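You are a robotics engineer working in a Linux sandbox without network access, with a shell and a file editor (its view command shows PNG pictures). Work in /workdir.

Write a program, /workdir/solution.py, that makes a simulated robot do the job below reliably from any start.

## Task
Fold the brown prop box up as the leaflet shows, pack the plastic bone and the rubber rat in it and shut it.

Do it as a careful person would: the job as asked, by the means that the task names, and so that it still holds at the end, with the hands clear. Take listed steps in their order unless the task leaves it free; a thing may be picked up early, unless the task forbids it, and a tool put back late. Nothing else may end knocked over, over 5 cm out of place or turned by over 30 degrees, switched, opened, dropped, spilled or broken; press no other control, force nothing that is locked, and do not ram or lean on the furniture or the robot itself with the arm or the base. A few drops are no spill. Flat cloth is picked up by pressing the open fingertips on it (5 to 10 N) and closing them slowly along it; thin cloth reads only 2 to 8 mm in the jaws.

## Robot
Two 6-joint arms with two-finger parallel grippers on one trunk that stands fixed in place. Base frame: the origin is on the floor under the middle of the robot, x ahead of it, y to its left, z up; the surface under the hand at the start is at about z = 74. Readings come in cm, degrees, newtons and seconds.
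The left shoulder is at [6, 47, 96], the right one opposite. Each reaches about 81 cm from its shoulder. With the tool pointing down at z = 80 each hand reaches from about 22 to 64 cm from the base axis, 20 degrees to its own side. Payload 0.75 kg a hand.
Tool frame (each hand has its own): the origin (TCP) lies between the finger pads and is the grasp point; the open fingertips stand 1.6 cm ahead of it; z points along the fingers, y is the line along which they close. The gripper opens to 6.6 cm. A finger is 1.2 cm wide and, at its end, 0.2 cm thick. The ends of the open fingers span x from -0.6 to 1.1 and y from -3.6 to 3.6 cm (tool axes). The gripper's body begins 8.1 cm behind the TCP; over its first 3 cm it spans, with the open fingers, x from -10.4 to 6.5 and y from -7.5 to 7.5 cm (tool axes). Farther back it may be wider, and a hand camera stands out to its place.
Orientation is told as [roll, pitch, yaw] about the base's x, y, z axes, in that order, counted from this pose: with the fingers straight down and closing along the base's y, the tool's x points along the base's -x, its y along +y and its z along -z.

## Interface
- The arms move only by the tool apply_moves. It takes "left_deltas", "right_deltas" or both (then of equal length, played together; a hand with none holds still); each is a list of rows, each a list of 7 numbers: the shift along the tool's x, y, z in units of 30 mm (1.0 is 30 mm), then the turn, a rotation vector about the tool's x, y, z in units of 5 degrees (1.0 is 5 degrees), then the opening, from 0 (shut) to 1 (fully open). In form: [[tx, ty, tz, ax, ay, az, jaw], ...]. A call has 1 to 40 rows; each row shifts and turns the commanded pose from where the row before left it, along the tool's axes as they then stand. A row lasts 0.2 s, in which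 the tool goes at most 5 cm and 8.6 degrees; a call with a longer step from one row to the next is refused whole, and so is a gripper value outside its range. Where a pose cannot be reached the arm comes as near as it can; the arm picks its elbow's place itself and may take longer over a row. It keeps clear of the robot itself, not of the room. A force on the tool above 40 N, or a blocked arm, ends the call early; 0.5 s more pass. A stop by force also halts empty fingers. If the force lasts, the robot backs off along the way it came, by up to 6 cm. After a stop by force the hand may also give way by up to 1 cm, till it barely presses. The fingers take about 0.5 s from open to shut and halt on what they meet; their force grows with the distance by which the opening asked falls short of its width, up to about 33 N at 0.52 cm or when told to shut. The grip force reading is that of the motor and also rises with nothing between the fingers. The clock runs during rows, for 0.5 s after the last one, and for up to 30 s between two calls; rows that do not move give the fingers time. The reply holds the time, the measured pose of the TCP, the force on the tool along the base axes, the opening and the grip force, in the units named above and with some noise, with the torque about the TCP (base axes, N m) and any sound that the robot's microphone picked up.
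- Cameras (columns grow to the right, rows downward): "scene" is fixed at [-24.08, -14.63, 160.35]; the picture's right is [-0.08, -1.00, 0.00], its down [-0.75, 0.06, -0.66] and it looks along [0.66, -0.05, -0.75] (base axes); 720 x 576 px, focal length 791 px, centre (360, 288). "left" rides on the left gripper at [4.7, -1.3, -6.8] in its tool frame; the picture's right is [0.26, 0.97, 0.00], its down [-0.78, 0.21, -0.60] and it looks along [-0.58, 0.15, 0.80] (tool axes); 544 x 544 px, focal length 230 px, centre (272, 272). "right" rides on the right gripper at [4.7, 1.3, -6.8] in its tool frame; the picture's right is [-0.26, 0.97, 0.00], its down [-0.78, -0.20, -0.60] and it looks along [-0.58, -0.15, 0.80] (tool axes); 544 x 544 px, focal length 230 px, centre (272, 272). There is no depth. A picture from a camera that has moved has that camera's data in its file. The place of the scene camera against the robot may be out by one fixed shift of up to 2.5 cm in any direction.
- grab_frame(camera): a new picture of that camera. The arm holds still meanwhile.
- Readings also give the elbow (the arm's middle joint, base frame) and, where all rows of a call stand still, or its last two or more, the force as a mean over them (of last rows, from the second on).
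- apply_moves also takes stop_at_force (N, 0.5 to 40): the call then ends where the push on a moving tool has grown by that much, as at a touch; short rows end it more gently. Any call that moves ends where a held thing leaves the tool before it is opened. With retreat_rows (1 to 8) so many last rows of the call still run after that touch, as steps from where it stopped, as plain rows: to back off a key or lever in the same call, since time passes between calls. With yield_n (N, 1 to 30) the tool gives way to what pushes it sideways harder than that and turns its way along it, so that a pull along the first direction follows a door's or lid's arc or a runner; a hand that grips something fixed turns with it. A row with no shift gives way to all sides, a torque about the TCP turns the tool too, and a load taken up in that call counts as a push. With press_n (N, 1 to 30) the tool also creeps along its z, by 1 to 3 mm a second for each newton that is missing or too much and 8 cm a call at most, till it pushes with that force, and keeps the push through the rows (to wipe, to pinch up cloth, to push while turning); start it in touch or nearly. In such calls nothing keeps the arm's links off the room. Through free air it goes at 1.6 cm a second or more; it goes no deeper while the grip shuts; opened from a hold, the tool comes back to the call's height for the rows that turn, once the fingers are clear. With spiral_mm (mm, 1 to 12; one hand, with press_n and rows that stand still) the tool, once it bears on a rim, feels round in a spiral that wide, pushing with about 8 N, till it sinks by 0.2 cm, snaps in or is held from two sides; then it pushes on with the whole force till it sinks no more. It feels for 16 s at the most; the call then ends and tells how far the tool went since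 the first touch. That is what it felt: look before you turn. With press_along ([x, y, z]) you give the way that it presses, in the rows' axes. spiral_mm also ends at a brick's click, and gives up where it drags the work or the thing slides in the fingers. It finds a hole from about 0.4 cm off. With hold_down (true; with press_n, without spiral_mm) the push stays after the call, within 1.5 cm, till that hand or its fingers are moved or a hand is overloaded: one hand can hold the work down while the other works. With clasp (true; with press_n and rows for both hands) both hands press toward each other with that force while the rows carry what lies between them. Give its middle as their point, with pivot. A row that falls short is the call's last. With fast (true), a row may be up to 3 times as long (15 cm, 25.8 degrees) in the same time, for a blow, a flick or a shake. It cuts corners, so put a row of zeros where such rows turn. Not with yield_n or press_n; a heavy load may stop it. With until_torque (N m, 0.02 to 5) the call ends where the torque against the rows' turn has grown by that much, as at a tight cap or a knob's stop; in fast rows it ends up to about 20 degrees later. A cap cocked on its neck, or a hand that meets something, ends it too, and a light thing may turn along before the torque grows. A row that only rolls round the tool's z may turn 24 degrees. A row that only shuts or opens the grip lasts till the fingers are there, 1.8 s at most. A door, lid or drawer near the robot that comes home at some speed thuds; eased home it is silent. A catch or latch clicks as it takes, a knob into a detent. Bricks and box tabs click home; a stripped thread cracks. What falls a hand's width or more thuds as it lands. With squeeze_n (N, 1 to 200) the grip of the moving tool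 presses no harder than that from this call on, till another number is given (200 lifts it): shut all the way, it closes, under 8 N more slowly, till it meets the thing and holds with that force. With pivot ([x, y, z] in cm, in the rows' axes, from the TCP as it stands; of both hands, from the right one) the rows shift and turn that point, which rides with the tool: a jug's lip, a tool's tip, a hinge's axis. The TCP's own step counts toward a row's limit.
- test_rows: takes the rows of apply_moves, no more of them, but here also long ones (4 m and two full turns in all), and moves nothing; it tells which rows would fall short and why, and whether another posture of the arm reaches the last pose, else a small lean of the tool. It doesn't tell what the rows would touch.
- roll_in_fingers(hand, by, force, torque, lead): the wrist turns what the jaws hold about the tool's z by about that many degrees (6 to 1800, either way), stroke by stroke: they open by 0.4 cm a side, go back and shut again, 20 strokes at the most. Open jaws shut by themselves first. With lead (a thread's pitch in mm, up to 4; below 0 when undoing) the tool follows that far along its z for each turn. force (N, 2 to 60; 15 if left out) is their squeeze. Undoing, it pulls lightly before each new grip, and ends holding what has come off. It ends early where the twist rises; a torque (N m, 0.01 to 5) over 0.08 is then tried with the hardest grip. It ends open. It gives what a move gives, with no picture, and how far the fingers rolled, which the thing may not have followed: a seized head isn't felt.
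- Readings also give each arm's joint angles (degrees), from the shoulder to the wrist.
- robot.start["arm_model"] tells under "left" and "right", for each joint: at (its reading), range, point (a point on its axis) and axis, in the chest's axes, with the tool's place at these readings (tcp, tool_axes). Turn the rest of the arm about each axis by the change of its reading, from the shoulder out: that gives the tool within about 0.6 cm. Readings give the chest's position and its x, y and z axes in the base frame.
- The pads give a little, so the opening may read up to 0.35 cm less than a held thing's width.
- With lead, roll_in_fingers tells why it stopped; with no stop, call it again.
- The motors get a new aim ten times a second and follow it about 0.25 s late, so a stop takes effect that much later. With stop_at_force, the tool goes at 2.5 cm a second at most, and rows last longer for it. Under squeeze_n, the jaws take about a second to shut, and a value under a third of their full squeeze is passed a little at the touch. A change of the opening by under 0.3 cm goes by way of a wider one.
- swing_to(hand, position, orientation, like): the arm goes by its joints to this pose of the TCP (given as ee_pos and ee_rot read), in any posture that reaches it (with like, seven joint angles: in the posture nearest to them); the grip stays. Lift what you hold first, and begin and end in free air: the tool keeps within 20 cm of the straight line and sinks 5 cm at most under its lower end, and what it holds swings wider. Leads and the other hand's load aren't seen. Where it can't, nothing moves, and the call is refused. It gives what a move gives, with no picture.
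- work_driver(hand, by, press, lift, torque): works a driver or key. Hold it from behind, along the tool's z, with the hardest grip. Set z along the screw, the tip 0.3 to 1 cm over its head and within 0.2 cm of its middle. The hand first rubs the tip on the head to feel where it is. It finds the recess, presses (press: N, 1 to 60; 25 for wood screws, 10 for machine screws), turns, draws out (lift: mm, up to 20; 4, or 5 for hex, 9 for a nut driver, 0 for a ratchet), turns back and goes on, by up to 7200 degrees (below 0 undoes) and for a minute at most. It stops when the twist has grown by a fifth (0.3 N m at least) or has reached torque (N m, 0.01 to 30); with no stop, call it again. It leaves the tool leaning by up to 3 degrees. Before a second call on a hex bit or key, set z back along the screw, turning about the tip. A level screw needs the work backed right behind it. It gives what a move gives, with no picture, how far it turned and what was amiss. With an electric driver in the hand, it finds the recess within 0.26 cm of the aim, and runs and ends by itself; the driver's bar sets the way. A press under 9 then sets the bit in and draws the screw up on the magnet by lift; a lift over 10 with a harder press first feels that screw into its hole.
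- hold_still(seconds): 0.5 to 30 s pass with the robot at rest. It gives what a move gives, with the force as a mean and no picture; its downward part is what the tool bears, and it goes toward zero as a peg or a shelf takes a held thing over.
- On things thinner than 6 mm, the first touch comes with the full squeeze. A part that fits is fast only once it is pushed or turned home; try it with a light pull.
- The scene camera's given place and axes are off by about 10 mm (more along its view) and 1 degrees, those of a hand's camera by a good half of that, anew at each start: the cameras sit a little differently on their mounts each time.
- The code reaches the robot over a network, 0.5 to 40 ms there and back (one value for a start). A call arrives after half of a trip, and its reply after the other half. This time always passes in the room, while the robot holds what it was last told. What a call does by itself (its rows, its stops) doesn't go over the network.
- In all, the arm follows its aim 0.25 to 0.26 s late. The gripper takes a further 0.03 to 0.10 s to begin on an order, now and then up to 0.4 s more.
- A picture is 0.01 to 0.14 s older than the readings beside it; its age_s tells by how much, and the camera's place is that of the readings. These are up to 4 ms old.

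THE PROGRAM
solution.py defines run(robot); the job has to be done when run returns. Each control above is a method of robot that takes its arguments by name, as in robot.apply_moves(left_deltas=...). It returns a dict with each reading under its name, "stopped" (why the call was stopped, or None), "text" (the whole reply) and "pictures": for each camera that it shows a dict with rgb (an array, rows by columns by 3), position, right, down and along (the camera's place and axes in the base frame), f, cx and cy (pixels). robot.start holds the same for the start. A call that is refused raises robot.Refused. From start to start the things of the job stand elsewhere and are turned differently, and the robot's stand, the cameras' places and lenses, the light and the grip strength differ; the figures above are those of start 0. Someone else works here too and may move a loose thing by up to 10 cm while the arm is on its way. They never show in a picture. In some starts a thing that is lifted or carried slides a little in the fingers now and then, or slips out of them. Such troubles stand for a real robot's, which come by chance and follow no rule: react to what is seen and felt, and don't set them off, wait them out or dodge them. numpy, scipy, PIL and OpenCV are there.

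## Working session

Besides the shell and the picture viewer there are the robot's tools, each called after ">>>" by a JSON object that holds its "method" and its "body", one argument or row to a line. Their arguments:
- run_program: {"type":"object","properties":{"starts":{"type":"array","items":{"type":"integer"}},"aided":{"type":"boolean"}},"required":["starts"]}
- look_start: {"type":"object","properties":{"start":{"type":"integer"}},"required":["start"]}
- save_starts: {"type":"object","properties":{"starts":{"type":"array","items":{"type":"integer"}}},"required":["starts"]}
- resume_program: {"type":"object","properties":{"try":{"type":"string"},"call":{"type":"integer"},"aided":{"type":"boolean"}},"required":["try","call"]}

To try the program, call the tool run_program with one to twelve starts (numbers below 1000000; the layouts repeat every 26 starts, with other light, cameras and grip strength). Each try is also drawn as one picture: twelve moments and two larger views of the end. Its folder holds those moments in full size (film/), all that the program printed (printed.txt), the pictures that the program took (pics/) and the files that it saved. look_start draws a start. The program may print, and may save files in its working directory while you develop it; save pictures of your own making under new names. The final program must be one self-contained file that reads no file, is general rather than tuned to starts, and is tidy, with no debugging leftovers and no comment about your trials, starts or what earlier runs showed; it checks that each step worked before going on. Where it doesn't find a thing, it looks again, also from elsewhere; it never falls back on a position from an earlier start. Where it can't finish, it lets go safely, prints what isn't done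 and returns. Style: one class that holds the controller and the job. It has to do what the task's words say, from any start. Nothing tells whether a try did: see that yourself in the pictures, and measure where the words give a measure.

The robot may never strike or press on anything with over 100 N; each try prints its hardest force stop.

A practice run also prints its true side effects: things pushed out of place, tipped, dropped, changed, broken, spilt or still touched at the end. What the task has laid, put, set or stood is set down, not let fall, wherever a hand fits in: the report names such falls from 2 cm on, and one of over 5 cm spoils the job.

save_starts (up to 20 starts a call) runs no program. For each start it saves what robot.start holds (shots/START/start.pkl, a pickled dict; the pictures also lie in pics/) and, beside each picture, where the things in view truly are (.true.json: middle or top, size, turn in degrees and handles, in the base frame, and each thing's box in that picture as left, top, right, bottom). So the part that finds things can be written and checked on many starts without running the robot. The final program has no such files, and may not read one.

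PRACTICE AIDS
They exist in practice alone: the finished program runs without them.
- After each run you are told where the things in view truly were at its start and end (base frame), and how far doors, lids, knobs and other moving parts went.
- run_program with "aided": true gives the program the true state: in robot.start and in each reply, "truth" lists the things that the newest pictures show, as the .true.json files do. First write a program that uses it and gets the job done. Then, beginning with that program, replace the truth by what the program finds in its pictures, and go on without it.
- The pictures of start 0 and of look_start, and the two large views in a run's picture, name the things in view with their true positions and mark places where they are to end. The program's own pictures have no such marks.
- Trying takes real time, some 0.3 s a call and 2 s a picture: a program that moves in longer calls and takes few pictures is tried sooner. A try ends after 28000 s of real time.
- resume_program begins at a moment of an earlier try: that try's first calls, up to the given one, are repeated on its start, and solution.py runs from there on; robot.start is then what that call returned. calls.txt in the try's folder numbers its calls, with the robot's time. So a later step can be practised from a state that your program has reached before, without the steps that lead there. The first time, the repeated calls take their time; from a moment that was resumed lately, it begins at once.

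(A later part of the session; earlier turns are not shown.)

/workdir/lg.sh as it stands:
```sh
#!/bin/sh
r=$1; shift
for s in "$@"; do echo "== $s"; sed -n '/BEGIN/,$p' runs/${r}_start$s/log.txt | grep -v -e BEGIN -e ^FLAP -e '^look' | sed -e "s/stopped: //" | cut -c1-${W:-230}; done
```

```bash
cd /workdir; cat dev/ops5.py dev/ops6.py dev/ops7.py dev/ops8.py dev/e19.py; cat r3.py
```

```text
_ang=Ctl.ang
Ctl.ang=lambda s,n:_ang(s,'wall top')+_ang(s,'inner wall') if n=='roll' else _ang(s,n)
def curl(b,fold2=True):
    f=best_flap(b,'right',(0,13.9),(0,1),(1,0),4.92,(0,),(0,6)); over(f,-1)
    if not lift(f,'roll',ui=-1.1,sq=9,F=18,hold=5,goal=17): return False
    if fold2: fold(f,'roll',max(-4.3,4.9*cs_(b.ang('roll'))[0]-5.9),[(85,5,12),(100,25,12),(120,36,14),(140,36,14),(153,32,14)],F=12,hold=5,marks=3)
SPH=np.array([(0,y,-9.8,2.2) for y in(-5.8,-3,0,3,5.8)]+[(-9,0,-13,3.3),(-4.5,0,-13,2.5),(4.9,0,-8.4,2.1),(0,0,-14,3.8),(0,0,-20,4.5),(0,0,-5,2.6)])
def sph(w): return w.p+(SPH[:,:3]-(TIP if w.pt is None else w.pt))@w.R.T
def apart(w,ws): return min((np.linalg.norm(sph(w)[:,None]-sph(x),axis=2)-SPH[:,3]-SPH[:,3:]).min() for x in ws)
def stretch(b,h,ws):
    o,F=b.E.box(); return max(np.linalg.norm(o+F@sph(w)[9]-shoulder(h)) for w in ws)
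def holder(b,h,p,others,tilts=(8,15,22),zc=6):
    p=A(*p); c=[]
    for tilt in tilts:
      for az in range(0,360,30):
        v=A(*cs_(az),0)
        for yaw in range(0,360,30):
            R=aim(v*np.sin(np.radians(tilt))-UP*np.cos(np.radians(tilt)),A(*cs_(yaw),0))
            W=lambda z,F=(0,0,0),n=None,d=(0,0,0),R=R:Way(p+UP*z+d,R,F=F,jaw=0,pt=A(.25-.6*np.clip(R[2,0]*8,-1,1),0,1.68),n=n)
            m=min(3,apart(W(0),others),(sph(W(0))[:-1,2]-SPH[:-1,3]).min()-zc+1,(53-stretch(b,h,[W(0)]))/2)
            c.append((m-tilt*.01,W))
    c=sorted(c,key=lambda x:-x[0])[:60]; m,W=max([(min(m,score(b,h,[W(9),W(0)])/4),W) for m,W in c],key=lambda x:x[0]); b.say('holder',round(m,1)); return W
def hold(b,h,W,F):
    b.swing(**{h:W(11)},tag='-'); M(b,h,W(1.2)); M(b,h,[W(.2,(0,0,-3),3),W(.2,(0,0,-F),4)],tag='hold')
def unhold(b,h,W): M(b,h,[W(.2,n=4),W(1.5,n=3),W(11)])
def roll(b,k=.9,FH=22,ph=50,X0=0):
    b.sync(); h='left'; t0=b.ang('roll')
    def mk(fl,lam):
        def way(y,z,phi,w=6.59,cmd=None,F=(0,0),n=None):
            c=A(0,-cs_(phi)[0],cs_(phi)[1]); up=A(0,cs_(phi)[1],cs_(phi)[0]); l=lam*np.interp(phi,[15,ph],[1,.2]); up=up*cs_(l)[0]-A(cs_(l)[1],0,0)
            return Way(A(X0,y,z)+c*w/2,aim(-up,c*fl),F=(0,*F),jaw=np.clip((w if cmd is None else cmd)/6.59,0,1),pt=A(.25,0,1.65),n=n)
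        return way
    KEY=lambda w:[w(21,5,ph),w(15,.3,ph),w(8.8,3,ph),w(8.8,2,0,1),w(8.8,9,0,3)]
    sc,w=max([(min(8,score(b,h,KEY(w)),2*(55-stretch(b,h,KEY(w))))-lam*.1-3*(w(9,2,0).R[0,0]<0),w) for fl in(1,-1) for lam in(0,8,16,24) for w in[mk(fl,lam)]],key=lambda x:x[0])
    W=holder(b,'right',(0,-3,0),KEY(w)); hold(b,'right',W,FH); b.sync()
    def on(f,a,**kw):
        p=A(8.67,.15)+a*cs_(f)+.15*cs_(f-90); Mo=k*min(f,14+.4*(f-14)); return w(p[0],max(p[1],.25),ph,F=Mo/a*cs_(f+90)+[-2*(f<30),0],**kw)
    b.swing(left=w(21,9,ph),tag=f'roll {sc:.0f}'); b.pic(h); b.sync()
    M(b,h,[w(21,5,ph),w(16.5,1,ph)]); M(b,h,[w(15.5,.2,ph,F=(0,-3),n=3),w(14,.2,ph,F=(-1,-3),n=3),w(13.4,.25,ph,F=(-3,0),n=3)],tag='plough')
    for fs in((10,20,30),(45,60),(75,85,92)): M(b,h,[on(f,np.interp(f,[0,30,90],[4.6,4,3.6]),n=2) for f in fs],tag=f'f{fs[-1]}')
    d=b.shift(); out=[]
    def vee(t,z,l,sq=0):
        T=panel_frames({'front wall':90,'wall top':t/2,'inner wall':t/2})['inner wall']; q=(T[0]@[0,14.24+l,-.15]+T[1])[1:]-[8.82,z]
        phi=max(0,np.degrees(np.arctan2(q[1],-q[0]))); ww=min(6.59,np.hypot(*q) if phi>0 else -q[0])
        return w(8.82+d[1],z,phi,ww,ww-sq,F=(-k*np.interp(t,[100,150],[11,4]),-np.interp(t,[100,150],[0,4])),n=2)
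    M(b,h,[vee(t,3.4,3.2) for t in(t0-5,t0+10,100,110)],squeeze_n=33,tag='vee110')
    M(b,h,[vee(t,np.interp(t,[110,150],[3.4,2.2]),3.2) for t in(120,130,140,150)],tag='vee150')
    M(b,h,[vee(t,2.2,3.2,s) for t,s in((160,.1),(170,.2),(180,.5),(180,1),(180,1))],tag='vee180')
    rest(b,3)
    M(b,h,[w(8.82+d[1],2.2,0,1,0,n=3),w(9.6+d[1],2.2,0,3,n=4),w(9.6+d[1],9,0,3)],tag='open'); b.swing(left=w(14,14,20,3),tag='-'); unhold(b,'right',W); b.say(b.angles(True))

def wing(b,name,hg,u,L,top=172,hold=6):
    f=best_flap(b,'right',hg,u,(u[1],u[0]),L,(0,),(0,8,16)); over(f,-1)
    if not lift(f,name,ui=-.8,sq=8,F=16,hold=0,goal=22): return False
    fold(f,name,max(-4.3,L*cs_(b.ang(name))[0]-5.9),[(85,8,12),(100,26,12),(125,36,12),(150,35,12),(top,24,12)],F=12,hold=hold,marks=2)
def wings(b):
    wing(b,'left lid wing',(7.7,-23.3),(1,0),3.98,166); wing(b,'lid flap',(0,-29.7),(0,-1),3.95,174,10); wing(b,'right lid wing',(-7.7,-23.3),(-1,0),3.98,166)
def inward(b,h,p):
    o,F=b.E.box(); return -F.T@unit([*(o+F@p-shoulder(h))[:2],0])
def seat(f,ui,al,W,F,p0=None):
    p0=-np.degrees(.22/max(3,f.width(ui,0,al)))*(al<12) if p0 is None else p0
    w=lambda z,k=0,**kw:(lambda y:(setattr(y,'p',y.p-k*inward(f.b,f.h,y.p)),y)[1])(f.way(ui,z,p0,W,**kw))
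    M(f.b,f.h,[w(f.L*cs_(al)[1]+1.5,.3),w(1.2,.3),w(.2,F=3,n=3),w(.2,F=F,n=4)])
def stroke(f,name,sq=10,F=18,top=42,to=None,hold=4,clear=.65,deep=-2.4):
    b,h=f.b,f.h; b.sync(); al=b.ang(name); ui=max(deep,f.L*cs_(al)[0]+clear+.2*(al<8)-6.59)
    w0=f.width(ui,0,al); p0=-np.degrees(.22/w0)*(al<12); w0=f.width(ui,p0,al); W=min(6.59,w0+1)
    seat(f,ui,al,W,F,p0)
    M(b,h,[f.way(ui,.2,p0,w0,w0,F,n=3),f.way(ui,.2,p0,w0,w0-1.2,F,n=1),f.way(ui,.2,p0,w0,w0-1.2,F,n=5)],squeeze_n=sq,step=9); w1=b.wd(h)
    h0=f.L*cs_(al)[1]; ws=[]
    for phi in np.r_[p0+2,p0+4,np.linspace(p0+7,top,11)]:
        a=phi+np.degrees(np.arcsin(min(.95,(h0-ui*cs_(phi)[1])/f.L))); w=f.width(ui,phi,a); ws.append(f.way(ui,.2,phi,w,max(0,w-1.2),F*np.interp(phi,[10,top],[1,.8]),n=1))
    M(b,h,ws); a1=b.ang(name); out=f'[{al:.0f} ui{ui:.1f} w{w1-w0:.1f},{b.wd(h)-w:.1f} {a1:.0f}/{a:.0f} d{b.shift()@f.u:.1f}{st(b,h)}'
    P=lambda a,phi=top,k=1,F=F*.8:f.way(ui,.2,phi,np.clip(gap(f,ui,phi,a),.3,6.59),max(0,gap(f,ui,phi,a)-.3*k),F)
    if to and a>top+42:
        M(b,h,[P(x) for x in np.linspace(a,to,8)],squeeze_n=22,learn=0); out+=f' shut {b.ang(name):.0f} d{b.shift()@f.u:.1f}{st(b,h)}'; a=to
    if hold: rest(b,hold)
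    r=.55*(a-25); W=min(6.59,gap(f,ui,0,r)+1.2)
    if a>90: ws=[P(x,np.interp(x,[r,90,a],[0,5,top]),-1) for x in np.linspace(a,r,12)]
    else: ws=[f.way(ui,.2,top,w,F=F*.8,n=1),f.way(ui,.2,top,W,F=F*.8,n=4),f.way(ui,.2,top/2,W,F=F/2)]
    M(b,h,ws+[f.way(ui,.2,top/2*(a<=90),W,F=F/2,n=2),f.way(ui,1.2,top/2*(a<=90),W,n=3),f.way(ui,6,0,W)],learn=0)
    b.say(f'#{b.calls}',name,out,'] ->',b.angles())
TAB=[(85,5,12),(100,25,12),(120,36,14),(140,36,14),(153,32,14)]
def crease(f,name,goal,T=TAB,n=8,**kw):
    b=f.b; over(f,-1)
    for k in range(n):
        a=b.ang(name)
        if a>=goal: return True
        if a<55: stroke(f,name,to=min(125,goal*1.67+14),**kw)
        else: fold(f,name,max(-4.3,f.L*cs_(a)[0]-5.8),T,F=12,hold=6,marks=2)
def curl(b): crease(best_flap(b,'right',(0,13.9),(0,1),(1,0),4.92,(0,),(12,17)),'roll',72,sq=11,F=20)
def wing(b,name,hg,u,L,top,goal): crease(best_flap(b,'right',hg,u,(u[1],u[0]),L,(0,),(12,18)),name,goal,[(85,8,12),(100,26,12),(125,36,12),(150,35,12),(top,24,12)],sq=11,F=20,n=6)
def wings(b):
    wing(b,'left lid wing',(7.7,-23.3),(1,0),3.98,160,80); wing(b,'lid flap',(0,-29.7),(0,-1),3.95,174,95); wing(b,'right lid wing',(-7.7,-23.3),(-1,0),3.98,160,80)
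def BW(b,p,R,**k):
    o,F=b.E.box(); return Way(F.T@(A(*p)-o),F.T@R,**k)
def carry(b,h,name,to,yaw_to):
    t=b.T[name]; c=A(*t['centre'][:2],74); c2=A(*to,74); cand=[]; dy=(yaw_to-t['yaw']+90)%180-90
    for fl in(0,180):
        for lam in(-30,-15,0,15,30):
            for phi in(-24,-12,0,12,24):
                R=RZ(t['yaw']+fl)@RX(phi)@RY(lam)@R0; z=.55+abs(cs_(phi)[1])*1.6+.6*abs(cs_(lam)[1])
                W=lambda p,dz,R,j,z=z:BW(b,p+UP*(z+dz),R,jaw=j,pt=A(.25,0,1.65)); R2=RZ(dy)@R
                ws=[W(c,9,R,.55),W(c,0,R,.55),W(c,0,R,0),W(c,8,R,0),W(c2,8,R2,0),W(c2,0,R2,0),W(c2,0,R2,.55),W(c2,9,R2,.55)]
                cand.append((min(5,score(b,h,ws))-.04*abs(phi)-.02*abs(lam),ws))
    sc,ws=max(cand,key=lambda x:x[0]); b.swing(**{h:ws[0]},tag=f'carry {sc:.0f}'); M(b,h,ws[1]); ws[2].n=6; M(b,h,ws[2],squeeze_n=15,tag='grip'); M(b,h,ws[3:6],step=3); ws[6].n=4; M(b,h,ws[6:],tag='put')
def roll(b,k=.9,FH=25,ph=40,X0=0):
    b.sync(); h='left'; t0=b.ang('roll')
    def mk(fl,lam):
        def way(y,z,phi,w=6.59,cmd=None,F=(0,0),n=None):
            c=A(0,-cs_(phi)[0],cs_(phi)[1]); up=A(0,cs_(phi)[1],cs_(phi)[0]); l=lam; up=up*cs_(l)[0]-A(cs_(l)[1],0,0)
            return Way(A(X0,y,z+.6*cs_(l)[1]*cs_(phi)[0])+c*w/2,aim(-up,c*fl),F=(0,*F),jaw=np.clip((w if cmd is None else cmd)/6.59,0,1),pt=A(.25,0,1.65),n=n)
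        return way
    KEY=lambda w:[w(18,6,ph),w(15,.3,ph),w(8.8,3.5,ph),w(8.8,3.6,34,6),w(8.8,3.6,15,4),w(8.8,2,0,1),w(8.8,9,0,3)]
    sc,w=max([(min(8,score(b,h,KEY(w)))-lam*.1,w) for fl in(-1,) for lam in(0,6,12) for w in[mk(fl,lam)]],key=lambda x:x[0])
    W=holder(b,'right',(0,-4,0),KEY(w),tilts=(15,22,28)); hold(b,'right',W,FH); b.sync()
    def on(f,**kw):
        H=A(8.67,.15)+.15*cs_(f-90); p=H+5.6*cs_(f)-np.interp(f,[8,30,90-ph],[.8,.9,1.3])*cs_(90-ph) if f<90-ph else H+np.interp(f,[50,90],[4.3,4])*cs_(f)
        return w(p[0]+b.shift()[1],max(p[1],.2),ph,F=k*min(f,18)/4.5*cs_(f+90)+[-2*(f<45),0],**kw)
    b.swing(left=w(18,9,ph),tag=f'roll {sc:.0f}'); b.pic(h); b.sync()
    M(b,h,[w(17.5,5,ph),w(16,1,ph)]); M(b,h,[w(15.3,.2,ph,F=(0,-1.5),n=3),w(14.3,.2,ph,F=(-1,-1.5),n=3),w(13.6,.2,ph,F=(-3,0),n=3)],tag='plough',learn=0)
    for f in(14,22,32,44,58,72,82,88): M(b,h,on(f,n=3),tag=f'f{f}',learn=.7)
    rest(b,5); b.pic('scene'); b.store(); d=b.shift()
    def vee(t,phi,l=3.4,sq=0,dy=0,F=3,n=2):
        wt=np.interp(t,[90,155,180],[8,15,65]); T=panel_frames({'front wall':90,'wall top':wt,'inner wall':t-wt})['inner wall']; q=(T[0]@[0,14.24+l,-.15]+T[1])[1:]
        ww=min(6.59,(8.82-q[0])/cs_(phi)[0]); z=min(4.2,q[1]-ww*cs_(phi)[1])
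        return w(8.95+d[1]+dy,z,phi,ww,ww-sq,F=(-F,0),n=n)
    for t,p in((t0-15,ph),(t0,30),(105,20),(120,18),(135,18),(150,18),(160,18)): M(b,h,vee(t,p),squeeze_n=33,tag=f'vee{t:.0f}',learn=.7)
    b.store(); unhold(b,'right',W); b.swing(right=ik('right',PARK['right'],rot([0,0,0])),tag='free')
    M(b,h,[vee(t,p,sq=s,dy=dy,F=0) for t,p,s,dy in((160,12,0,2),(162,6,.1,4),(164,0,.1,6))],tag='vee164',learn=.7)
    for t,s in((170,.2),(175,.4),(180,.6),(180,1)): M(b,h,vee(t,0,sq=s,dy=6,F=0,n=3),tag=f'vee{t}',learn=0); b.say(st(b,h),b.ang('wall top'),b.ang('inner wall'),b.ang('front wall'))
    rest(b,6); b.store()
    y=14.82+d[1]; M(b,h,[w(y,2.2,0,1,0,n=3),w(y+1.5,2.2,0,4,n=4),w(y+1.5,9,0,4)],tag='open'); b.pic('left'); b.say(b.angles(True))
def turn_to(b,x,y,yaw):
    """drag by the lid end, then by the base"""
    for k in range(2):
        b.sync(); o,F=b.E.box(); tgt=lambda p:(A(x,y,74)+RZ(yaw)@A(*p,0)-o-F@A(*p,0))[:2]
        if abs((b.E.x[-1]-yaw+180)%360-180)>6:
            p=(0,-27); d=(RZ((yaw-b.E.x[-1]+180)%360-180)@F@A(0,-27-2,0)-F@A(0,-27-2,0))[:2]; shove(b,'right',p,d); o,F=b.E.box()
        if np.linalg.norm(o[:2]-[x,y])>1.2: shove(b,'right',(0,-5),A(x,y)-o[:2])
def front_stroke(f,sq=8,F=18,top=42,hold=5):
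    b,h=f.b,f.h; name='front wall'; b.sync(); al=b.ang(name); ui=f.L*cs_(al)[0]+(.25 if al<12 else .7)-6.59; p0=2; W=6.59; w0=f.width(ui,p0,al)
    M(b,h,[f.way(ui+1.2,9,p0,W),f.way(ui+1.2,1.2,p0,W),f.way(ui+.2,.9,p0,W),f.way(ui,.2,p0,W,F=3,n=3),f.way(ui,.2,p0,W,F=F,n=4)])
    M(b,h,[f.way(ui,.2,p0,w0,w0,F,n=3),f.way(ui,.2,p0,w0,w0-1,F,n=1),f.way(ui,.2,p0,w0,w0-1,F,n=5)],squeeze_n=sq,step=9); w1=b.wd(h); h0=f.L*cs_(al)[1]; ws=[]
    for phi in np.linspace(p0+2,top,12):
        a=phi+np.degrees(np.arcsin(min(.95,(h0-ui*cs_(phi)[1])/f.L))); w=f.width(ui,phi,a)
        if a<92: ws.append(f.way(ui,.2,phi,w,max(0,w-(1 if a<70 else .3)),F*np.interp(phi,[10,top],[1,.8]),n=1)); last=phi,a,w
    M(b,h,ws); top,a,w=last; out=f'[{al:.0f} ui{ui:.1f} w{w1-w0:.1f},{b.wd(h)-w:.1f} {b.ang(name):.0f}/{a:.0f} d{b.shift()@f.u:.1f}{st(b,h)} {b.angles()}'; rest(b,hold)
    M(b,h,[f.way(ui,.2,top,w,F=F*.8,n=1),f.way(ui,.2,top,W,F=F*.8,n=4),f.way(ui,.2,top/3,W,F=F/2),f.way(ui,1.2,top/3,W,n=3),f.way(ui,10,top/3,W)],learn=0)
    b.say(f'#{b.calls}',name,out,'] ->',b.angles())
def prefront(b):
    f=best_flap(b,'right',(0,8.67),(0,1),(1,0),5.72,(0,),(0,8)); over(f,0)
    for k in range(4):
        if b.ang('front wall')<45: front_stroke(f)
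def roll(b,FH=25,ph=46,X0=0):
    b.sync(); h='left'; t0=b.ang('roll'); f0=b.ang('front wall')
    def mk(fl,lam):
        def way(y,z,phi,w=6.59,cmd=None,F=(0,0),n=None):
            c=A(0,-cs_(phi)[0],cs_(phi)[1]); up=A(0,cs_(phi)[1],cs_(phi)[0]); up=up*cs_(lam)[0]-A(cs_(lam)[1],0,0)
            return Way(A(X0,y,z)+c*w/2,aim(-up,c*fl),F=(0,*F),jaw=np.clip((w if cmd is None else cmd)/6.59,0,1),pt=A(.25,0,1.65),n=n)
        return way
    KEY=lambda w:[w(15,6,ph),w(12,2.5,ph),w(8.8,3.5,ph),w(8.8,3.6,15,4),w(8.8,2,10,2)]
    sc,w=max([(min(8,score(b,h,KEY(w)))-lam*.1,w) for lam in(0,6) for w in[mk(-1,lam)]],key=lambda x:x[0])
    W=holder(b,'right',(0,-4,0),KEY(w),tilts=(15,22,28),zc=7.5); hold(b,'right',W,FH); b.sync()
    def go(ws,tag,**k):
        for i in range(3):
            r=M(b,h,ws(),tag=tag,**{'learn':0,**k})
            if not r['stopped']: return
            M(b,'right',[W(.2,(0,0,-3),2),W(.2,(0,0,-FH),4)])
    def on(f,a=3.5):
        p=A(8.67,.15)+.15*cs_(f-90)+a*cs_(f); return w(p[0]+b.shift()[1],p[1],ph,F=(-3,1)*A(1,f<70),n=3)
    p=A(8.67,.15)+3.5*cs_(f0); b.swing(left=w(p[0]+3.5,12,ph),tag=f'roll {sc:.0f}'); b.pic(h); b.sync()
    M(b,h,[w(p[0]+3.5,p[1]+3,ph),w(p[0]+2.5,p[1],ph)],tag='down')
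    for f in(f0+5,70,82,89): go(lambda:on(f),f'f{f:.0f}')
    rest(b,5); b.pic('scene'); b.store(); d=b.shift()
    def vee(t,phi,l=3.4,sq=0,dy=0,F=3,n=2):
        wt=np.interp(t,[90,155,180],[8,15,65]); T=panel_frames({'front wall':90,'wall top':wt,'inner wall':t-wt})['inner wall']; q=(T[0]@[0,14.24+l,-.15]+T[1])[1:]
        ww=min(6.59,(8.82-q[0])/cs_(phi)[0]); z=min(3.7,q[1]-ww*cs_(phi)[1])
        return w(8.85+d[1]+dy,z,phi,ww,ww-sq,F=(-F,0),n=n)
    go(lambda:w(8.85+d[1],3.6,ph,5,F=(-3,0)),'close',squeeze_n=33)
    for t,p in((t0,32),(105,22),(120,18),(135,18),(150,18),(160,18)): go(lambda:vee(t,p),f'vee{t:.0f}')
    b.store(); unhold(b,'right',W); b.swing(right=ik('right',PARK['right'],rot([0,0,0])),tag='free')
    M(b,h,[vee(t,p,sq=s,dy=dy,F=0) for t,p,s,dy in((160,12,0,2),(162,6,.1,4),(164,0,.1,6))],tag='vee164',learn=0)
    for t,s in((170,.2),(175,.4),(180,.6),(180,1)): M(b,h,vee(t,0,sq=s,dy=6,F=0,n=3),tag=f'vee{t}',learn=0); b.say(st(b,h),b.ang('wall top'),b.ang('inner wall'),b.ang('front wall'))
    rest(b,6); b.store()
    y=14.82+d[1]; M(b,h,[w(y,2.2,0,1,0,n=3),w(y+1.5,2.2,0,4,n=4),w(y+1.5,9,0,4)],tag='open'); b.pic('left'); b.say(b.angles(True))
def run(robot):
    b=Ctl(robot); b.load('/workdir/runs/027_start15/state271.pkl'); b.say('BEGIN'); b.cap=43
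    try:
        place(b,41,-26); prefront(b); b.pic('scene'); b.store()
        carry(b,'right','plastic bone',(55,-14),90)
        turn_to(b,36.5,-7,8); b.pic('scene'); b.store()
        roll(b)
    except RuntimeError as e: b.say(e)
    b.travel('right',PARK['right'],rot([0,0,0])); b.travel('left',PARK['left'],rot([0,0,-90])); b.pic('scene'); b.store(); b.save()
from rep import *
g=load('ops3','ops4','ops5','ops6','ops7','ops8')
r=Rep((41,-26,0),{'side':81,'ear':78,'wall top':6,'inner wall':86},err=1); b=ctl(g,r); b.cap=43; b.store=lambda:0
g['prefront'](b); g['turn_to'](b,36.5,-7,8); g['roll'](b)
```

```bash
cd /workdir; cat rep.py; cat r4.py; W=260 ./lg.sh 029 15; ls runs/029_start15 runs/029_start15/*/ | head -50
```

```text
"""local physics replica with the robot's interface"""
import numpy as np, mujoco as mj, cv2, sys, os, pickle
src=lambda f:open('/workdir/dev/'+f).read()
exec(src('lib1.py').split('STD=')[0]); exec(src('model.py'))
KJ=A(1.4,4.2,5,.8,1.2,.17); FR=A(.15,1.14,.4,.15,.28,.17)
exec('def grav'+src('lib2.py').split('def grav')[1].split('class Way')[0])
S=lambda v:' '.join(f'{x:.6g}' for x in np.ravel(v)); Q=lambda R:S(Rot.from_matrix(R).as_quat()[[3,0,1,2]])
HL={n:(16.5 if 'side' in n or n in('front wall','back wall') else 4.5 if 'ear' in n else 14 if n=='lid flap' else 15.3) for n in PANELS if n!='base'}
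FING=np.array([(.25+sx*(.6+.39*min(s,6)),y,1.65-s) for sx in(-1,1) for s in(0,6,9.7) for y in(.07*min(s,6),.25+.42*min(s,6))])
GB=[((0,0,-9.6),(2,7.5,1.5)),((-6,0,-12.7),(4.4,2.5,2.5)),((4.8,0,-8.7),(1.7,2,1.7)),((0,0,-15),(2.5,3,4))]
def xml(kc,mu,items):
    assets='';
    def body(n):
        nonlocal assets
        par,piv,ax,poly=PANELS[n]; k=n.replace(' ','_')
        if 'ear' in n: poly=[(np.sign(x)*max(abs(x),8.5),y) for x,y in poly]
        if n=='inner wall': poly=[p for p in poly if abs(p[0])>7]
        assets+=f'<mesh name="{k}" vertex="{S(np.array([(x,y,z) for x,y in poly for z in(-.15,.15)])/100)}"/>'
        j='<freejoint/>' if not par else f'<joint name="{k}" pos="{S(A(*piv,0)/100)} " axis="{S([*ax,0])}" stiffness="{kc*HL[n]*.573}" damping="{kc*HL[n]*.01}" armature="2e-5"/>'
        g=f'<geom name="{k}" type="mesh" mesh="{k}" density="150" friction="{mu[0]}" contype="1" conaffinity="7"/>' if par else f'<geom name="base" type="box" size=".0815 .0866 .0015" density="150" friction="{mu[0]}" contype="1" conaffinity="7"/>'
        return f'<body name="{k}">{j}{g}'+''.join(body(c) for c in PANELS if PANELS[c][0]==n)+'</body>'
    box=body('base'); arms=act=eq=''
    for s in(1,-1): assets+=f'<mesh name="f{s}" vertex="{S(FING*[1,s,1]/100)}"/>'
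    for h in SG:
        J=lambda i,ax:f'<joint name="{h}{i}" axis="{ax}" armature="{[.2,.5,.5,.05,.05,.01][i]}" damping="{KJ[i]*57.3*.07}" frictionloss="{(FR[i]+.1*(i==1))*KJ[i]}" solimpfriction=".999 .9999 .001" solreffriction=".005 1"/><inertial pos="0 0 0" mass=".3" diaginertia=".001 .001 .001"/>'
        ct=f'contype="{2 if h=="left" else 8}" conaffinity="{9 if h=="left" else 3}" priority="2" friction="{mu[1]}"'
        fs=''.join(f'<body gravcomp="1"><joint name="{h}f{s}" type="slide" axis="0 {s} 0" armature=".3" damping="60" range="0 .034"/><geom name="{h[0]}F{s}" type="mesh" mesh="f{s}" mass=".03" {ct}/></body>' for s in(1,-1))
        gb=''.join(f'<geom name="{h[0]}B{i}" type="box" pos="{S(A(*p)/100)}" size="{S(A(*z)/100)}" mass=".05" {ct}/>' for i,(p,z) in enumerate(GB))
        B=lambda p='0 0 0',q='1 0 0 0':f'<body gravcomp="1" pos="{p}" quat="{q}">'
        arms+=B(S(shoulder(h)/100))+J(0,'0 0 1')+B()+J(1,'0 1 0')+B(S(RY(-EL)[:,0]*L1/100),Q(RY(-90)))+J(2,'0 1 0')+B(S([L2/100,0,0]))+J(3,'1 0 0')+B()+J(4,'0 1 0')+B()+J(5,'1 0 0')+B(S([L3/100,0,0]),Q(CT))+gb+fs+'</body>'*7
        act+=''.join(f'<position joint="{h}{i}" kp="{KJ[i]*57.3}"/>' for i in range(6))+f'<position joint="{h}f1" kp="25000" forcerange="-66 66" forcelimited="true"/>'
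        eq+=f'<joint joint1="{h}f1" joint2="{h}f-1" solimp=".99 .999 .001" solref=".005 1"/>'
    return f'''<mujoco><option timestep=".002" integrator="implicitfast" cone="elliptic" impratio="10"/><compiler angle="radian"/><default><geom solref=".005 1" solimp=".98 .999 .001"/></default><asset>{assets}</asset>
<worldbody><geom name="table" type="plane" pos="0 0 .74" size="2 2 1" friction=".3" priority="1" contype="15" conaffinity="15"/>{arms}{box}</worldbody><equality>{eq}</equality><actuator>{act}</actuator></mujoco>'''
class Rep:
    class Refused(Exception): pass
    def __init__(s,pose=(42,-21,0),ang={},kc=.055,mu=(.4,.55),seed=0,err=0):
        s.m=m=mj.MjModel.from_xml_string(xml(kc,mu,0)); s.d=d=mj.MjData(m); s.rng=np.random.default_rng(seed); s.names=list(HL)
        s.ad=np.array([m.joint(n.replace(' ','_')).qposadr[0] for n in s.names]); s.b0=m.body('base').jntadr[0]; a=m.jnt_qposadr[s.b0]; s.ba=a
        d.qpos[a:a+7]=[pose[0]/100,pose[1]/100,.7415,np.cos(np.radians(pose[2])/2),0,0,np.sin(np.radians(pose[2])/2)]
        s.rest=A(*[max([v for k,v in ang.items() if n.endswith(k)],default=0) for n in s.names]); d.qpos[s.ad]=np.radians(s.rest); s.latched=False
        s.P={};s.q={};s.jaw={};s.sq={h:33 for h in SG}; s.off={h:s.rng.normal(size=6)*err*A(.1,.1,.1,.3,.3,.5) for h in SG}; s.err=s.rng.normal(size=3)*err*A(.08,.08,.3)
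        for i,h in enumerate(SG):
            s.P[h]=(A(28,-38*SG[h],102),rot([0,0,0])); s.q[h]=ik(h,*s.P[h]); d.qpos[8*i:8*i+6]=np.radians(s.q[h]); d.qpos[8*i+6:8*i+8]=.033; s.jaw[h]=1; s.aim(h,s.q[h],1)
        s.yl=A(*[22 if n=='wall top' else 18 for n in s.names]); s.film=[]; s.con={}; s.lp={h:np.zeros(3) for h in SG}; s.run(.3); s.start=s.reply()
    def aim(s,h,q,j):
        i=list(SG).index(h); s.d.ctrl[7*i:7*i+6]=np.radians(q+s.off[h]+[0,.39+.22*(grav(h,q)-6.5),.05,0,0,0]); s.d.ctrl[7*i+6]=j*.033; s.m.actuator_forcerange[7*i+6]=[-2*s.sq[h],66]
    def run(s,t):
        for k in range(int(round(t/.02))):
            th=np.degrees(s.d.qpos[s.ad]); s.rest=np.clip(s.rest,np.maximum(th-14-.4*np.maximum(0,th-14),th-80),th+np.maximum(20,.3*s.rest))
            s.rest+=.02*.35*np.maximum(0,np.minimum(.6*(th-14)+np.minimum(9,.25*th),th)-s.rest)
            a=dict(zip(s.names,th))
            if a['front wall']>84 and a['front wall']+a['wall top']+a['inner wall']>264: s.latched=True
            if s.latched: s.rest[[s.names.index(n) for n in('front wall','wall top','inner wall')]]=90
            s.m.qpos_spring[s.ad]=np.radians(th-np.clip(th-s.rest,-s.yl,s.yl)); mj.mj_step(s.m,s.d,10)
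        f=np.zeros(6); tot={}
        for i,c in enumerate(s.d.contact):
            n=sorted([s.m.geom(c.geom1).name,s.m.geom(c.geom2).name],key=lambda x:x[1] not in 'FB')
            if 'table' in n and n[0][1] not in 'FB': continue
            mj.mj_contactForce(s.m,s.d,i,f); k='/'.join(x if x[1] in 'FB' else ''.join(w[0] for w in x.split('_')) for x in n); tot[k]=tot.get(k,0)+f[0]
        for k,v in tot.items(): s.con[k]=max(s.con.get(k,0),v)
    def touched(s):
        c,s.con=s.con,{}; return ' '.join(f'{k}:{v:.0f}' for k,v in c.items() if v>.5)
    def force(s,h):
        i=list(SG).index(h); q=np.degrees(s.d.qpos[8*i:8*i+6]); p,R,ax,pt=fk(h,q)
        return q-s.off[h],np.linalg.solve(np.hstack([np.cross(ax,(p-pt)/100),ax]),s.d.qfrc_constraint[8*i:8*i+6])
    def reply(s,stop=None):
        r=dict(clock=s.d.time,stopped=stop,text='clock: 0'+(f'\n{stop}' if stop else '')+('\nsound: click' if s.latched and not s.__dict__.get('told') else ''),pictures={c:None for c in('left','right','scene')}); s.told=s.latched
        for i,h in enumerate(SG):
            q,F=s.force(h); p,R=fk(h,q)[:2]; k=q*[SG[h],1,1,SG[h],1,SG[h]]
            r.update({h+'_ee_pos':p,h+'_ee_rot':rpy(R),h+'_force':F[:3],h+'_torque':F[3:],h+'_grip_width':s.d.qpos[8*i+6]*200,h+'_grip_force':max(0,-s.d.actuator_force[7*i+6]/2),h+'_joint angles':[k[0],k[1],0,*k[2:]]})
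        R=s.d.body('base').xmat.reshape(3,3)
        r['truth']=[dict(name='brown prop box',centre=s.d.body('base').xpos*100+[*s.err[:2],0],yaw=np.degrees(np.arctan2(R[1,0],R[0,0]))+180+s.err[2],tilt=round(np.degrees(np.arccos(min(1,R[2,2])))))]+[dict(name=n,now=round(np.degrees(s.d.qpos[a]),1)) for n,a in zip(s.names,s.ad)]
        return r
    def apply_moves(s,squeeze_n=None,**k):
        hs=[h for h in SG if h+'_deltas' in k]; stop=None
        for h in hs:
            if squeeze_n: s.sq[h]=min(33,squeeze_n)
        for i in range(len(k[hs[0]+'_deltas'])):
            old={h:(s.q[h],s.jaw[h]) for h in hs}
            for h in hs:
                r=np.array(k[h+'_deltas'][i]); assert np.linalg.norm(r[:3])*3<=5 and np.linalg.norm(r[3:6])*5<=8.6 and 0<=r[6]<=1,r
                p,R=s.P[h]; s.P[h]=(p+R@r[:3]*3,R@RV(r[3:6]*5)); q=ik(h,*s.P[h],s.q[h]); s.jaw[h]=r[6]
                if margin(q)<0: stop='out of reach'
                else: s.q[h]=q
            for t in(.2,.4,.6,.8,1):
                for h in hs: s.aim(h,old[h][0]+(s.q[h]-old[h][0])*t,old[h][1]+(s.jaw[h]-old[h][1])*t)
                s.run(.04)
                for h in hs: s.lp[h]=.75*s.lp[h]+.25*s.force(h)[1][:3]
            for h in hs: s.con['%sFmax'%h[0]]=max(s.con.get('%sFmax'%h[0],0),np.linalg.norm(s.lp[h])*(np.linalg.norm(s.lp[h])>38))
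            if any(np.linalg.norm(s.lp[h])>46 for h in hs): stop=f'F stop row {i}'
            if stop:
                for h in hs: s.q[h]=s.force(h)[0]; s.P[h]=fk(h,s.q[h])[:2]; s.aim(h,s.q[h],s.jaw[h])
                break
        s.run(.5); s.snap(); return s.reply(stop)
    def hold_still(s,seconds): s.run(seconds); return s.reply()
    def grab_frame(s,camera): return s.reply()
    def snap(s):
        out=[]
        for g in range(1,s.m.ngeom):
            if s.m.geom_type[g]==7: i=s.m.geom_dataid[g]; v=s.m.mesh_vert[s.m.mesh_vertadr[i]:][:s.m.mesh_vertnum[i]]
            else: v=s.m.geom_size[g]*np.array([(x,y,z) for x in(-1,1) for y in(-1,1) for z in(-1,1)])
            out.append((s.m.geom(g).name,(v@s.d.geom_xmat[g].reshape(3,3).T+s.d.geom_xpos[g])*100))
        s.film.append(out)
    def show(s,idx,pose,views=((0,90),(90,0)),ctr=(0,0,4),sc=9,size=(260,260),f='/workdir/v/a.png'):
        rows=[]
        for az,el in views:
            row=[]; Vv=(RZ(pose[2]+az)@RY(-el)); o=A(pose[0],pose[1],74)+RZ(pose[2])@ctr
            for i in idx:
                im=np.full((size[1],size[0],3),255,np.uint8)
                for n,v in sorted(s.film[i],key=lambda x:(x[1]@Vv[:,0]).mean()):
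                    P=(v-o)@Vv; hull=cv2.convexHull(((P[:,1:]*[sc,-sc]+A(*size)/2)*16).astype(np.int32)); col=(200,60,0) if n[:2]=='lF' else (0,0,220) if n[:2]=='rF' else (170,170,170) if n[1]=='B' else (0,140,0) if 'ear' in n or 'wing' in n else (0,0,0)
                    cv2.polylines(im,[hull],True,col,1,cv2.LINE_AA,4)
                cv2.putText(im,str(i+1),(3,14),0,.5,(0,0,0)); im[:,-1]=im[-1]=128; row.append(im)
            rows.append(np.hstack(row))
        cv2.imwrite(f,np.vstack(rows))
def load(*fs):
    g={'__name__':'x'}; os.makedirs('/tmp/rep_start0',exist_ok=True); os.chdir('/tmp/rep_start0')
    exec(compile('\n'.join(src(f+'.py').replace('from model import *','') for f in('lib1','model','fit0','est0','lib2','ops')+fs),'all','exec'),g); return g
def ctl(g,r,verbose=True):
    b=g['Ctl'](r); b.start_est(); b.say=lambda *a:print(*a,'{'+r.touched()+'}') if verbose else 0; return b
from rep import *
g=load('ops3','ops4','ops5','ops6'); globals().update({k:g[k] for k in 'best_flap over seat M st V'.split()})
r=Rep((40,-26,-12),{'side':81,'ear':78},err=0); b=ctl(g,r); b.cap=40; h='right'
old=g['Ctl'].aimed
def aimed(s,h,q,sg,F):
    p,R,ax,pt=fk(h,q); fr=FR+[0,.1*(grav(h,q)-6.5),0,0,0,0]; F0=np.linalg.solve(np.hstack([np.cross(ax,(p-pt)/100),ax]),sg*fr*KJ)[:3]; s.low=1
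    o=old(s,h,q,sg,F)
    if F.any(): print(V(sg),V(F0,0),V(F,0),round(s.low,2),V(q))
    return o
g['Ctl'].aimed=aimed
lam,X,sq,F=0,0,9,18
f=best_flap(b,'right',(X,13.9),(0,1),(1,0),4.92,(0,),(lam,)); over(f,-1); ui=-.7; w0=f.L-ui; p0=-2.3
seat(f,ui,0,6.59,F,p0); print(st(b,h),r.touched())
M(b,h,[f.way(ui,.2,p0,w0,w0,F,n=3),f.way(ui,.2,p0,w0,w0-1.2,F,n=1),f.way(ui,.2,p0,w0,w0-1.2,F,n=2)],squeeze_n=sq,step=9); print(b.wd(h)-w0,st(b,h),r.touched())
M(b,h,[f.way(ui,.2,p,w0,w0-1.2,F,n=1) for p in (0,3,8,16,24,32,40)],turn=9)
== 15
holder 2.2
#288 hold r (0.1,-3.9,0.1) e(0.1,0.1,-0.1) F(-10,-4,27) w0.0 | rs=80 rfe=77 wt=6 rbe=77 iw=84 ls=85 lfe=78 lbe=78 B(0.1,0.1)0 
#289 roll 1 l (0.1,15.6,11.1) e(0.1,0.1,0.0) F(0,-1,6) w6.6 |  B(0.0,0.0)0 
#292 plough l (-0.1,11.4,2.1) e(-0.1,0.3,-0.2) F(-6,22,14) w6.6 |  B(0.0,0.0)0 
#293 f14 l (-0.2,11.4,2.7) e(-0.1,0.3,-0.1) F(4,-1,-12) w6.6 | fw=7 B(0.0,0.0)0 
#294 f22 l (0.0,11.1,3.2) e(0.0,0.3,-0.3) F(-2,15,-8) w6.6 | fw=12 B(0.1,-0.1)0 
#295 f32 l (0.3,9.8,5.7) e(0.3,-0.5,1.3) F(-3,17,3) w6.6 | fw=40 B(0.2,-0.4)-1 
#296 f44 l (0.3,8.2,7.0) e(0.3,-1.0,1.8) F(-4,23,21) w6.6 | rfe=82 fw=61 ls=81 lfe=83 B(0.2,-0.4)-1 
#297 f58 l (0.3,8.0,7.1) e(0.3,-0.2,1.3) F(3,-4,2) w6.6 | fw=64 B(0.2,-0.4)-1 stopped in row 3 (left): F at 40 N 
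#298 f72 l (0.3,6.8,7.6) e(0.2,-0.4,1.4) F(-4,15,13) w6.6 | rfe=86 fw=78 lfe=87 B(0.2,-0.4)-1 
#299 f82 l (0.1,6.1,6.9) e(0.1,-0.3,0.6) F(-3,14,12) w6.5 | fw=84 B(0.2,-0.4)-1 
#300 f88 l (-0.4,6.5,5.0) e(-0.4,0.5,-1.3) F(-6,15,6) w6.6 | fw=74 B(0.2,-0.4)-1 
#303 vee75 l (-0.2,6.6,4.8) e(-0.2,-0.1,-0.5) F(2,-4,4) w4.6 | rfe=79 fw=52 iw=96 lfe=80 B(0.4,-3.2)-1 
#304 vee90 l (-0.1,6.6,4.9) e(-0.1,0.0,0.1) F(-6,15,4) w4.2 | fw=50 iw=101 B(0.4,-3.5)-1 
#305 vee105 l (0.0,6.2,5.0) e(0.0,-0.4,0.7) F(-6,15,7) w3.9 | rfe=84 fw=54 B(0.5,-3.9)-1 
#306 vee120 l (0.0,6.1,5.1) e(0.0,-0.7,1.5) F(-6,14,14) w3.6 |  B(0.6,-4.0)-1 
#307 vee135 l (0.1,6.2,4.6) e(0.1,-0.8,1.6) F(-1,-1,24) w3.1 | rs=84 fw=51 iw=107 ls=85 lfe=83 B(0.6,-4.5)-1 
#308 vee150 l (0.2,6.4,4.2) e(0.2,-1.0,1.7) F(-6,9,30) w2.6 | rs=90 rfe=87 iw=112 ls=90 lfe=87 B(0.7,-4.5)-1 t1 
#309 vee160 l (0.2,6.4,4.2) e(0.2,-1.1,1.9) F(3,-16,36) w2.6 | fw=48 B(0.7,-4.5)-1 t1 
#311 free r (-15.0,-32.4,26.6) e(-0.1,-0.1,0.4) F(11,2,3) w0.0 |  B(0.7,-4.5)-1 t1 
#312 vee164 l (0.1,15.0,-0.1) e(0.1,1.4,-2.5) F(1,-8,13) w1.7 | rs=86 rfe=79 fw=32 iw=86 ls=86 lfe=79 B(0.7,-5.3)-1 
#313 vee170 l (0.1,15.2,-0.1) e(0.1,1.5,-2.3) F(7,-20,6) w1.4 |  B(0.7,-5.3)-1 
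F(7,-20,6)g3k1.0 4.7 86.0 31.5
#314 vee175 l (0.1,15.2,-0.2) e(0.1,1.4,-2.2) F(8,-23,3) w1.0 |  B(0.7,-5.3)-1 
F(8,-23,3)g4 4.7 86.0 31.5
#315 vee180 l (0.1,16.0,-0.1) e(0.1,2.1,-2.0) F(4,-9,-2) w0.3 |  B(0.7,-5.3)-1 
F(4,-9,-2)g0 4.7 86.0 31.5
#316 vee180 l (0.0,16.0,-0.2) e(0.1,2.1,-2.1) F(3,-8,-2) w0.0 |  B(0.7,-5.3)-1 
F(3,-8,-2)g25 4.7 86.0 31.5
#318 open l (0.1,15.4,6.3) e(0.1,1.7,-2.7) F(-1,0,-9) w4.0 |  B(0.7,-5.3)-1 
rs=86 rfe=79 fw=32 wt=5 rbe=76 iw=86 ls=86 lfe=79 lbe=78 B(0.7,-5.3)-1
#320  r (-15.3,-32.4,26.5) e(-0.4,-0.2,0.4) F(-5,-2,-2) w0.0 |  B(0.7,-5.3)-1 
#321  l (-4.3,32.5,24.7) e(0.1,0.1,-0.7) F(6,-12,2) w4.0 |  B(0.7,-5.3)-1 
runs/029_start15:
calls.txt
film
film.png
log.pkl
log.txt
pics
printed.txt
rec.pkl
solution.py
state302.pkl
state309.pkl
state317.pkl
state322.pkl

runs/029_start15/film/:
00_974s.png
01_974s.png
02_974s.png
03_974s.png
04_974s.png
05_1006s.png
06_1006s.png
07_1047s.png
08_1047s.png
09_1047s.png
10_1047s.png
11_1047s.png

runs/029_start15/pics/:
342_scene.json
342_scene.png
347_left.json
347_left.png
359_scene.json
359_scene.png
376_left.json
376_left.png
379_scene.json
379_scene.png
```

View /workdir/runs/029_start15/film.png

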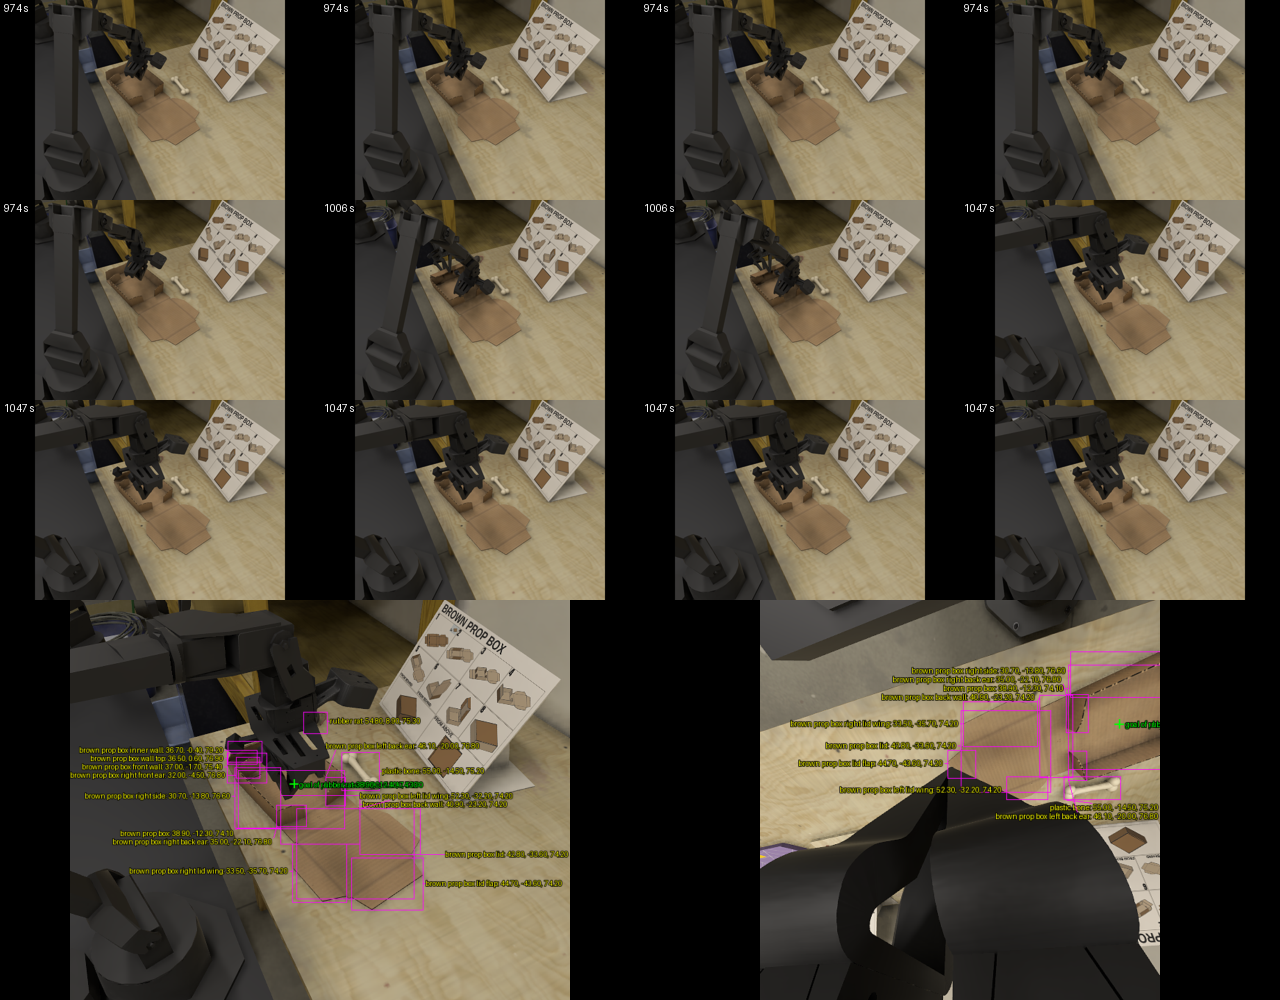

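```bash
cd /workdir; ls v; cat shots/15/pics/*scene*.true.json | head -c 5000; tail -5 runs/029_start15/calls.txt; ls -la --time-style=full-iso runs | tail -15
```

```text
a.png
blank.npy
blank.png
leaf.png
m0.png
m1.png
m2.png
maps.png
s0.png
{"time_s": 0.0, "things": [{"name": "brown prop box", "centre": [40.5, -20.6, 74.1], "size": [16.3, 17.3, 0.3], "yaw": 171.0, "tilt": 0, "foot_top_z": [74.0, 74.3], "box": [282, 255, 425, 360]}, {"name": "plastic bone", "centre": [35.2, 7.5, 75.2], "size": [12.4, 4.0, 2.4], "yaw": -18.0, "tilt": 0, "foot_top_z": [74.0, 76.4], "box": [214, 193, 288, 218]}, {"name": "brown prop box inside", "top": [40.4, -20.7, 74.3], "size": [13.6, 13.6], "yaw": 171.0}, {"name": "rubber rat", "centre": [54.8, 8.9, 75.3], "size": [11.1, 4.6, 2.7], "yaw": -136.0, "tilt": 0, "foot_top_z": [73.9, 76.6], "box": [335, 160, 370, 192]}, {"name": "brown prop box right side", "centre": [30.0, -18.8, 74.1], "moves": "turns", "axis": [0.16, 0.99, 0.0], "pivot": [32.4, -19.2, 74.1], "now": 0.0, "shut_open": [90.0, 0.0], "box": [251, 277, 308, 367]}, {"name": "brown prop box right front ear", "centre": [31.8, -7.7, 74.1], "handles": [[32.6, -5.6, 74.1]], "moves": "turns", "axis": [0.99, -0.16, 0.0], "pivot": [31.3, -10.6, 74.1], "now": -0.0, "shut_open": [90.0, 0.0], "box": [248, 253, 281, 283]}, {"name": "brown prop box front wall", "centre": [42.3, -9.6, 74.1], "moves": "turns", "axis": [0.99, -0.16, 0.0], "pivot": [41.9, -12.0, 74.1], "now": -0.0, "shut_open": [90.0, 0.0], "box": [275, 236, 385, 276]}, {"name": "brown prop box wall top", "centre": [42.7, -6.8, 74.1], "moves": "turns", "axis": [0.99, -0.16, 0.0], "pivot": [42.7, -7.2, 74.1], "now": -0.0, "shut_open": [90.0, 0.0], "box": [277, 234, 374, 255]}, {"name": "brown prop box right back ear", "centre":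 [28.2, -29.8, 74.1], "handles": [[28.3, -31.9, 74.1]], "moves": "turns", "axis": [-0.99, 0.16, 0.0], "pivot": [28.6, -27.0, 74.1], "now": 0.0, "shut_open": [90.0, 0.0], "box": [274, 357, 316, 397]}, {"name": "brown prop box inner wall", "centre": [43.2, -4.1, 74.1], "handles": [[43.4, -2.5, 74.1]], "moves": "turns", "axis": [0.99, -0.16, 0.0], "pivot": [42.8, -6.5, 74.1], "now": 0.0, "shut_open": [90.0, 0.0], "box": [273, 218, 372, 253]}, {"name": "brown prop box back wall", "centre": [38.6, -31.5, 74.1], "moves": "turns", "axis": [-0.99, 0.16, 0.0], "pivot": [39.1, -29.1, 74.1], "now": -0.0, "shut_open": [90.0, 0.0], "box": [309, 332, 437, 388]}, {"name": "brown prop box left side", "centre": [50.9, -22.3, 74.1], "moves": "turns", "axis": [-0.16, -0.99, 0.0], "pivot": [48.5, -21.9, 74.1], "now": 0.0, "shut_open": [90.0, 0.0], "box": [386, 250, 456, 332]}, {"name": "brown prop box left front ear", "centre": [52.8, -11.2, 74.1], "handles": [[52.2, -8.8, 74.1]], "moves": "turns", "axis": [0.99, -0.16, 0.0], "pivot": [52.4, -14.1, 74.1], "now": -0.0, "shut_open": [90.0, 0.0], "box": [376, 229, 414, 256]}, {"name": "brown prop box left back ear", "centre": [49.1, -33.2, 74.1], "handles": [[47.8, -35.1, 74.1]], "moves": "turns", "axis": [-0.99, 0.16, 0.0], "pivot": [49.6, -30.5, 74.1], "now": 0.0, "shut_open": [90.0, 0.0], "box": [426, 324, 465, 361]}, {"name": "brown prop box right lid wing", "centre": [27.4, -40.8, 74.1], "handles": [[25.8, -41.6, 74.1]], "moves": "turns", "axis": [0.16, 0.99, 0.0], "pivot": [29.3, -40.8, 74.1], "now": 0.0, "shut_open": [90.0, 0.0], "box": [299, 390, 355, 494]}, {"name": "brown prop box lid", "centre": [36.9, -42.0, 74.1], "moves": "turns", "axis": [-0.99, 0.16, 0.0], "pivot": [38.3, -33.9, 74.1], "now": 0.0, "shut_open": [90.0, 0.0], "box":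 [321, 359, 487, 499]}]}318 1041.3 s apply_moves
319 1041.3 s grab_frame
320 1042.3 s apply_moves
321 1046.8 s apply_moves
322 1046.9 s grab_frame
drwxr-xr-x  4 agent agent 4096 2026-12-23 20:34:37.876054379 +0000 018_start93
drwxr-xr-x  4 agent agent 4096 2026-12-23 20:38:44.504063393 +0000 019_start15
drwxr-xr-x  4 agent agent 4096 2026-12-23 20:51:14.064090788 +0000 020_start15
drwxr-xr-x  4 agent agent 4096 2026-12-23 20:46:51.056081176 +0000 020_start41
drwxr-xr-x  4 agent agent 4096 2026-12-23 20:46:39.748080762 +0000 020_start67
drwxr-xr-x  4 agent agent 4096 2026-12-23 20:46:21.400080092 +0000 020_start93
drwxr-xr-x  4 agent agent 4096 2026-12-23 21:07:36.548126697 +0000 021_start15
drwxr-xr-x  4 agent agent 4096 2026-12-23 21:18:34.652150751 +0000 022_start15
drwxr-xr-x  4 agent agent 4096 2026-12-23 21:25:57.972166954 +0000 023_start15
drwxr-xr-x  4 agent agent 4096 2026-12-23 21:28:32.844172614 +0000 024_start15
drwxr-xr-x  4 agent agent 4096 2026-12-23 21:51:45.624223519 +0000 025_start15
drwxr-xr-x  4 agent agent 4096 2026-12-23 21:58:08.656237519 +0000 026_start15
drwxr-xr-x  4 agent agent 4096 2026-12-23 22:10:35.696935004 +0000 027_start15
drwxr-xr-x  4 agent agent 4096 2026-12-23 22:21:41.626476573 +0000 028_start15
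drwxr-xr-x  4 agent agent 4096 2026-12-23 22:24:47.634483371 +0000 029_start15
```

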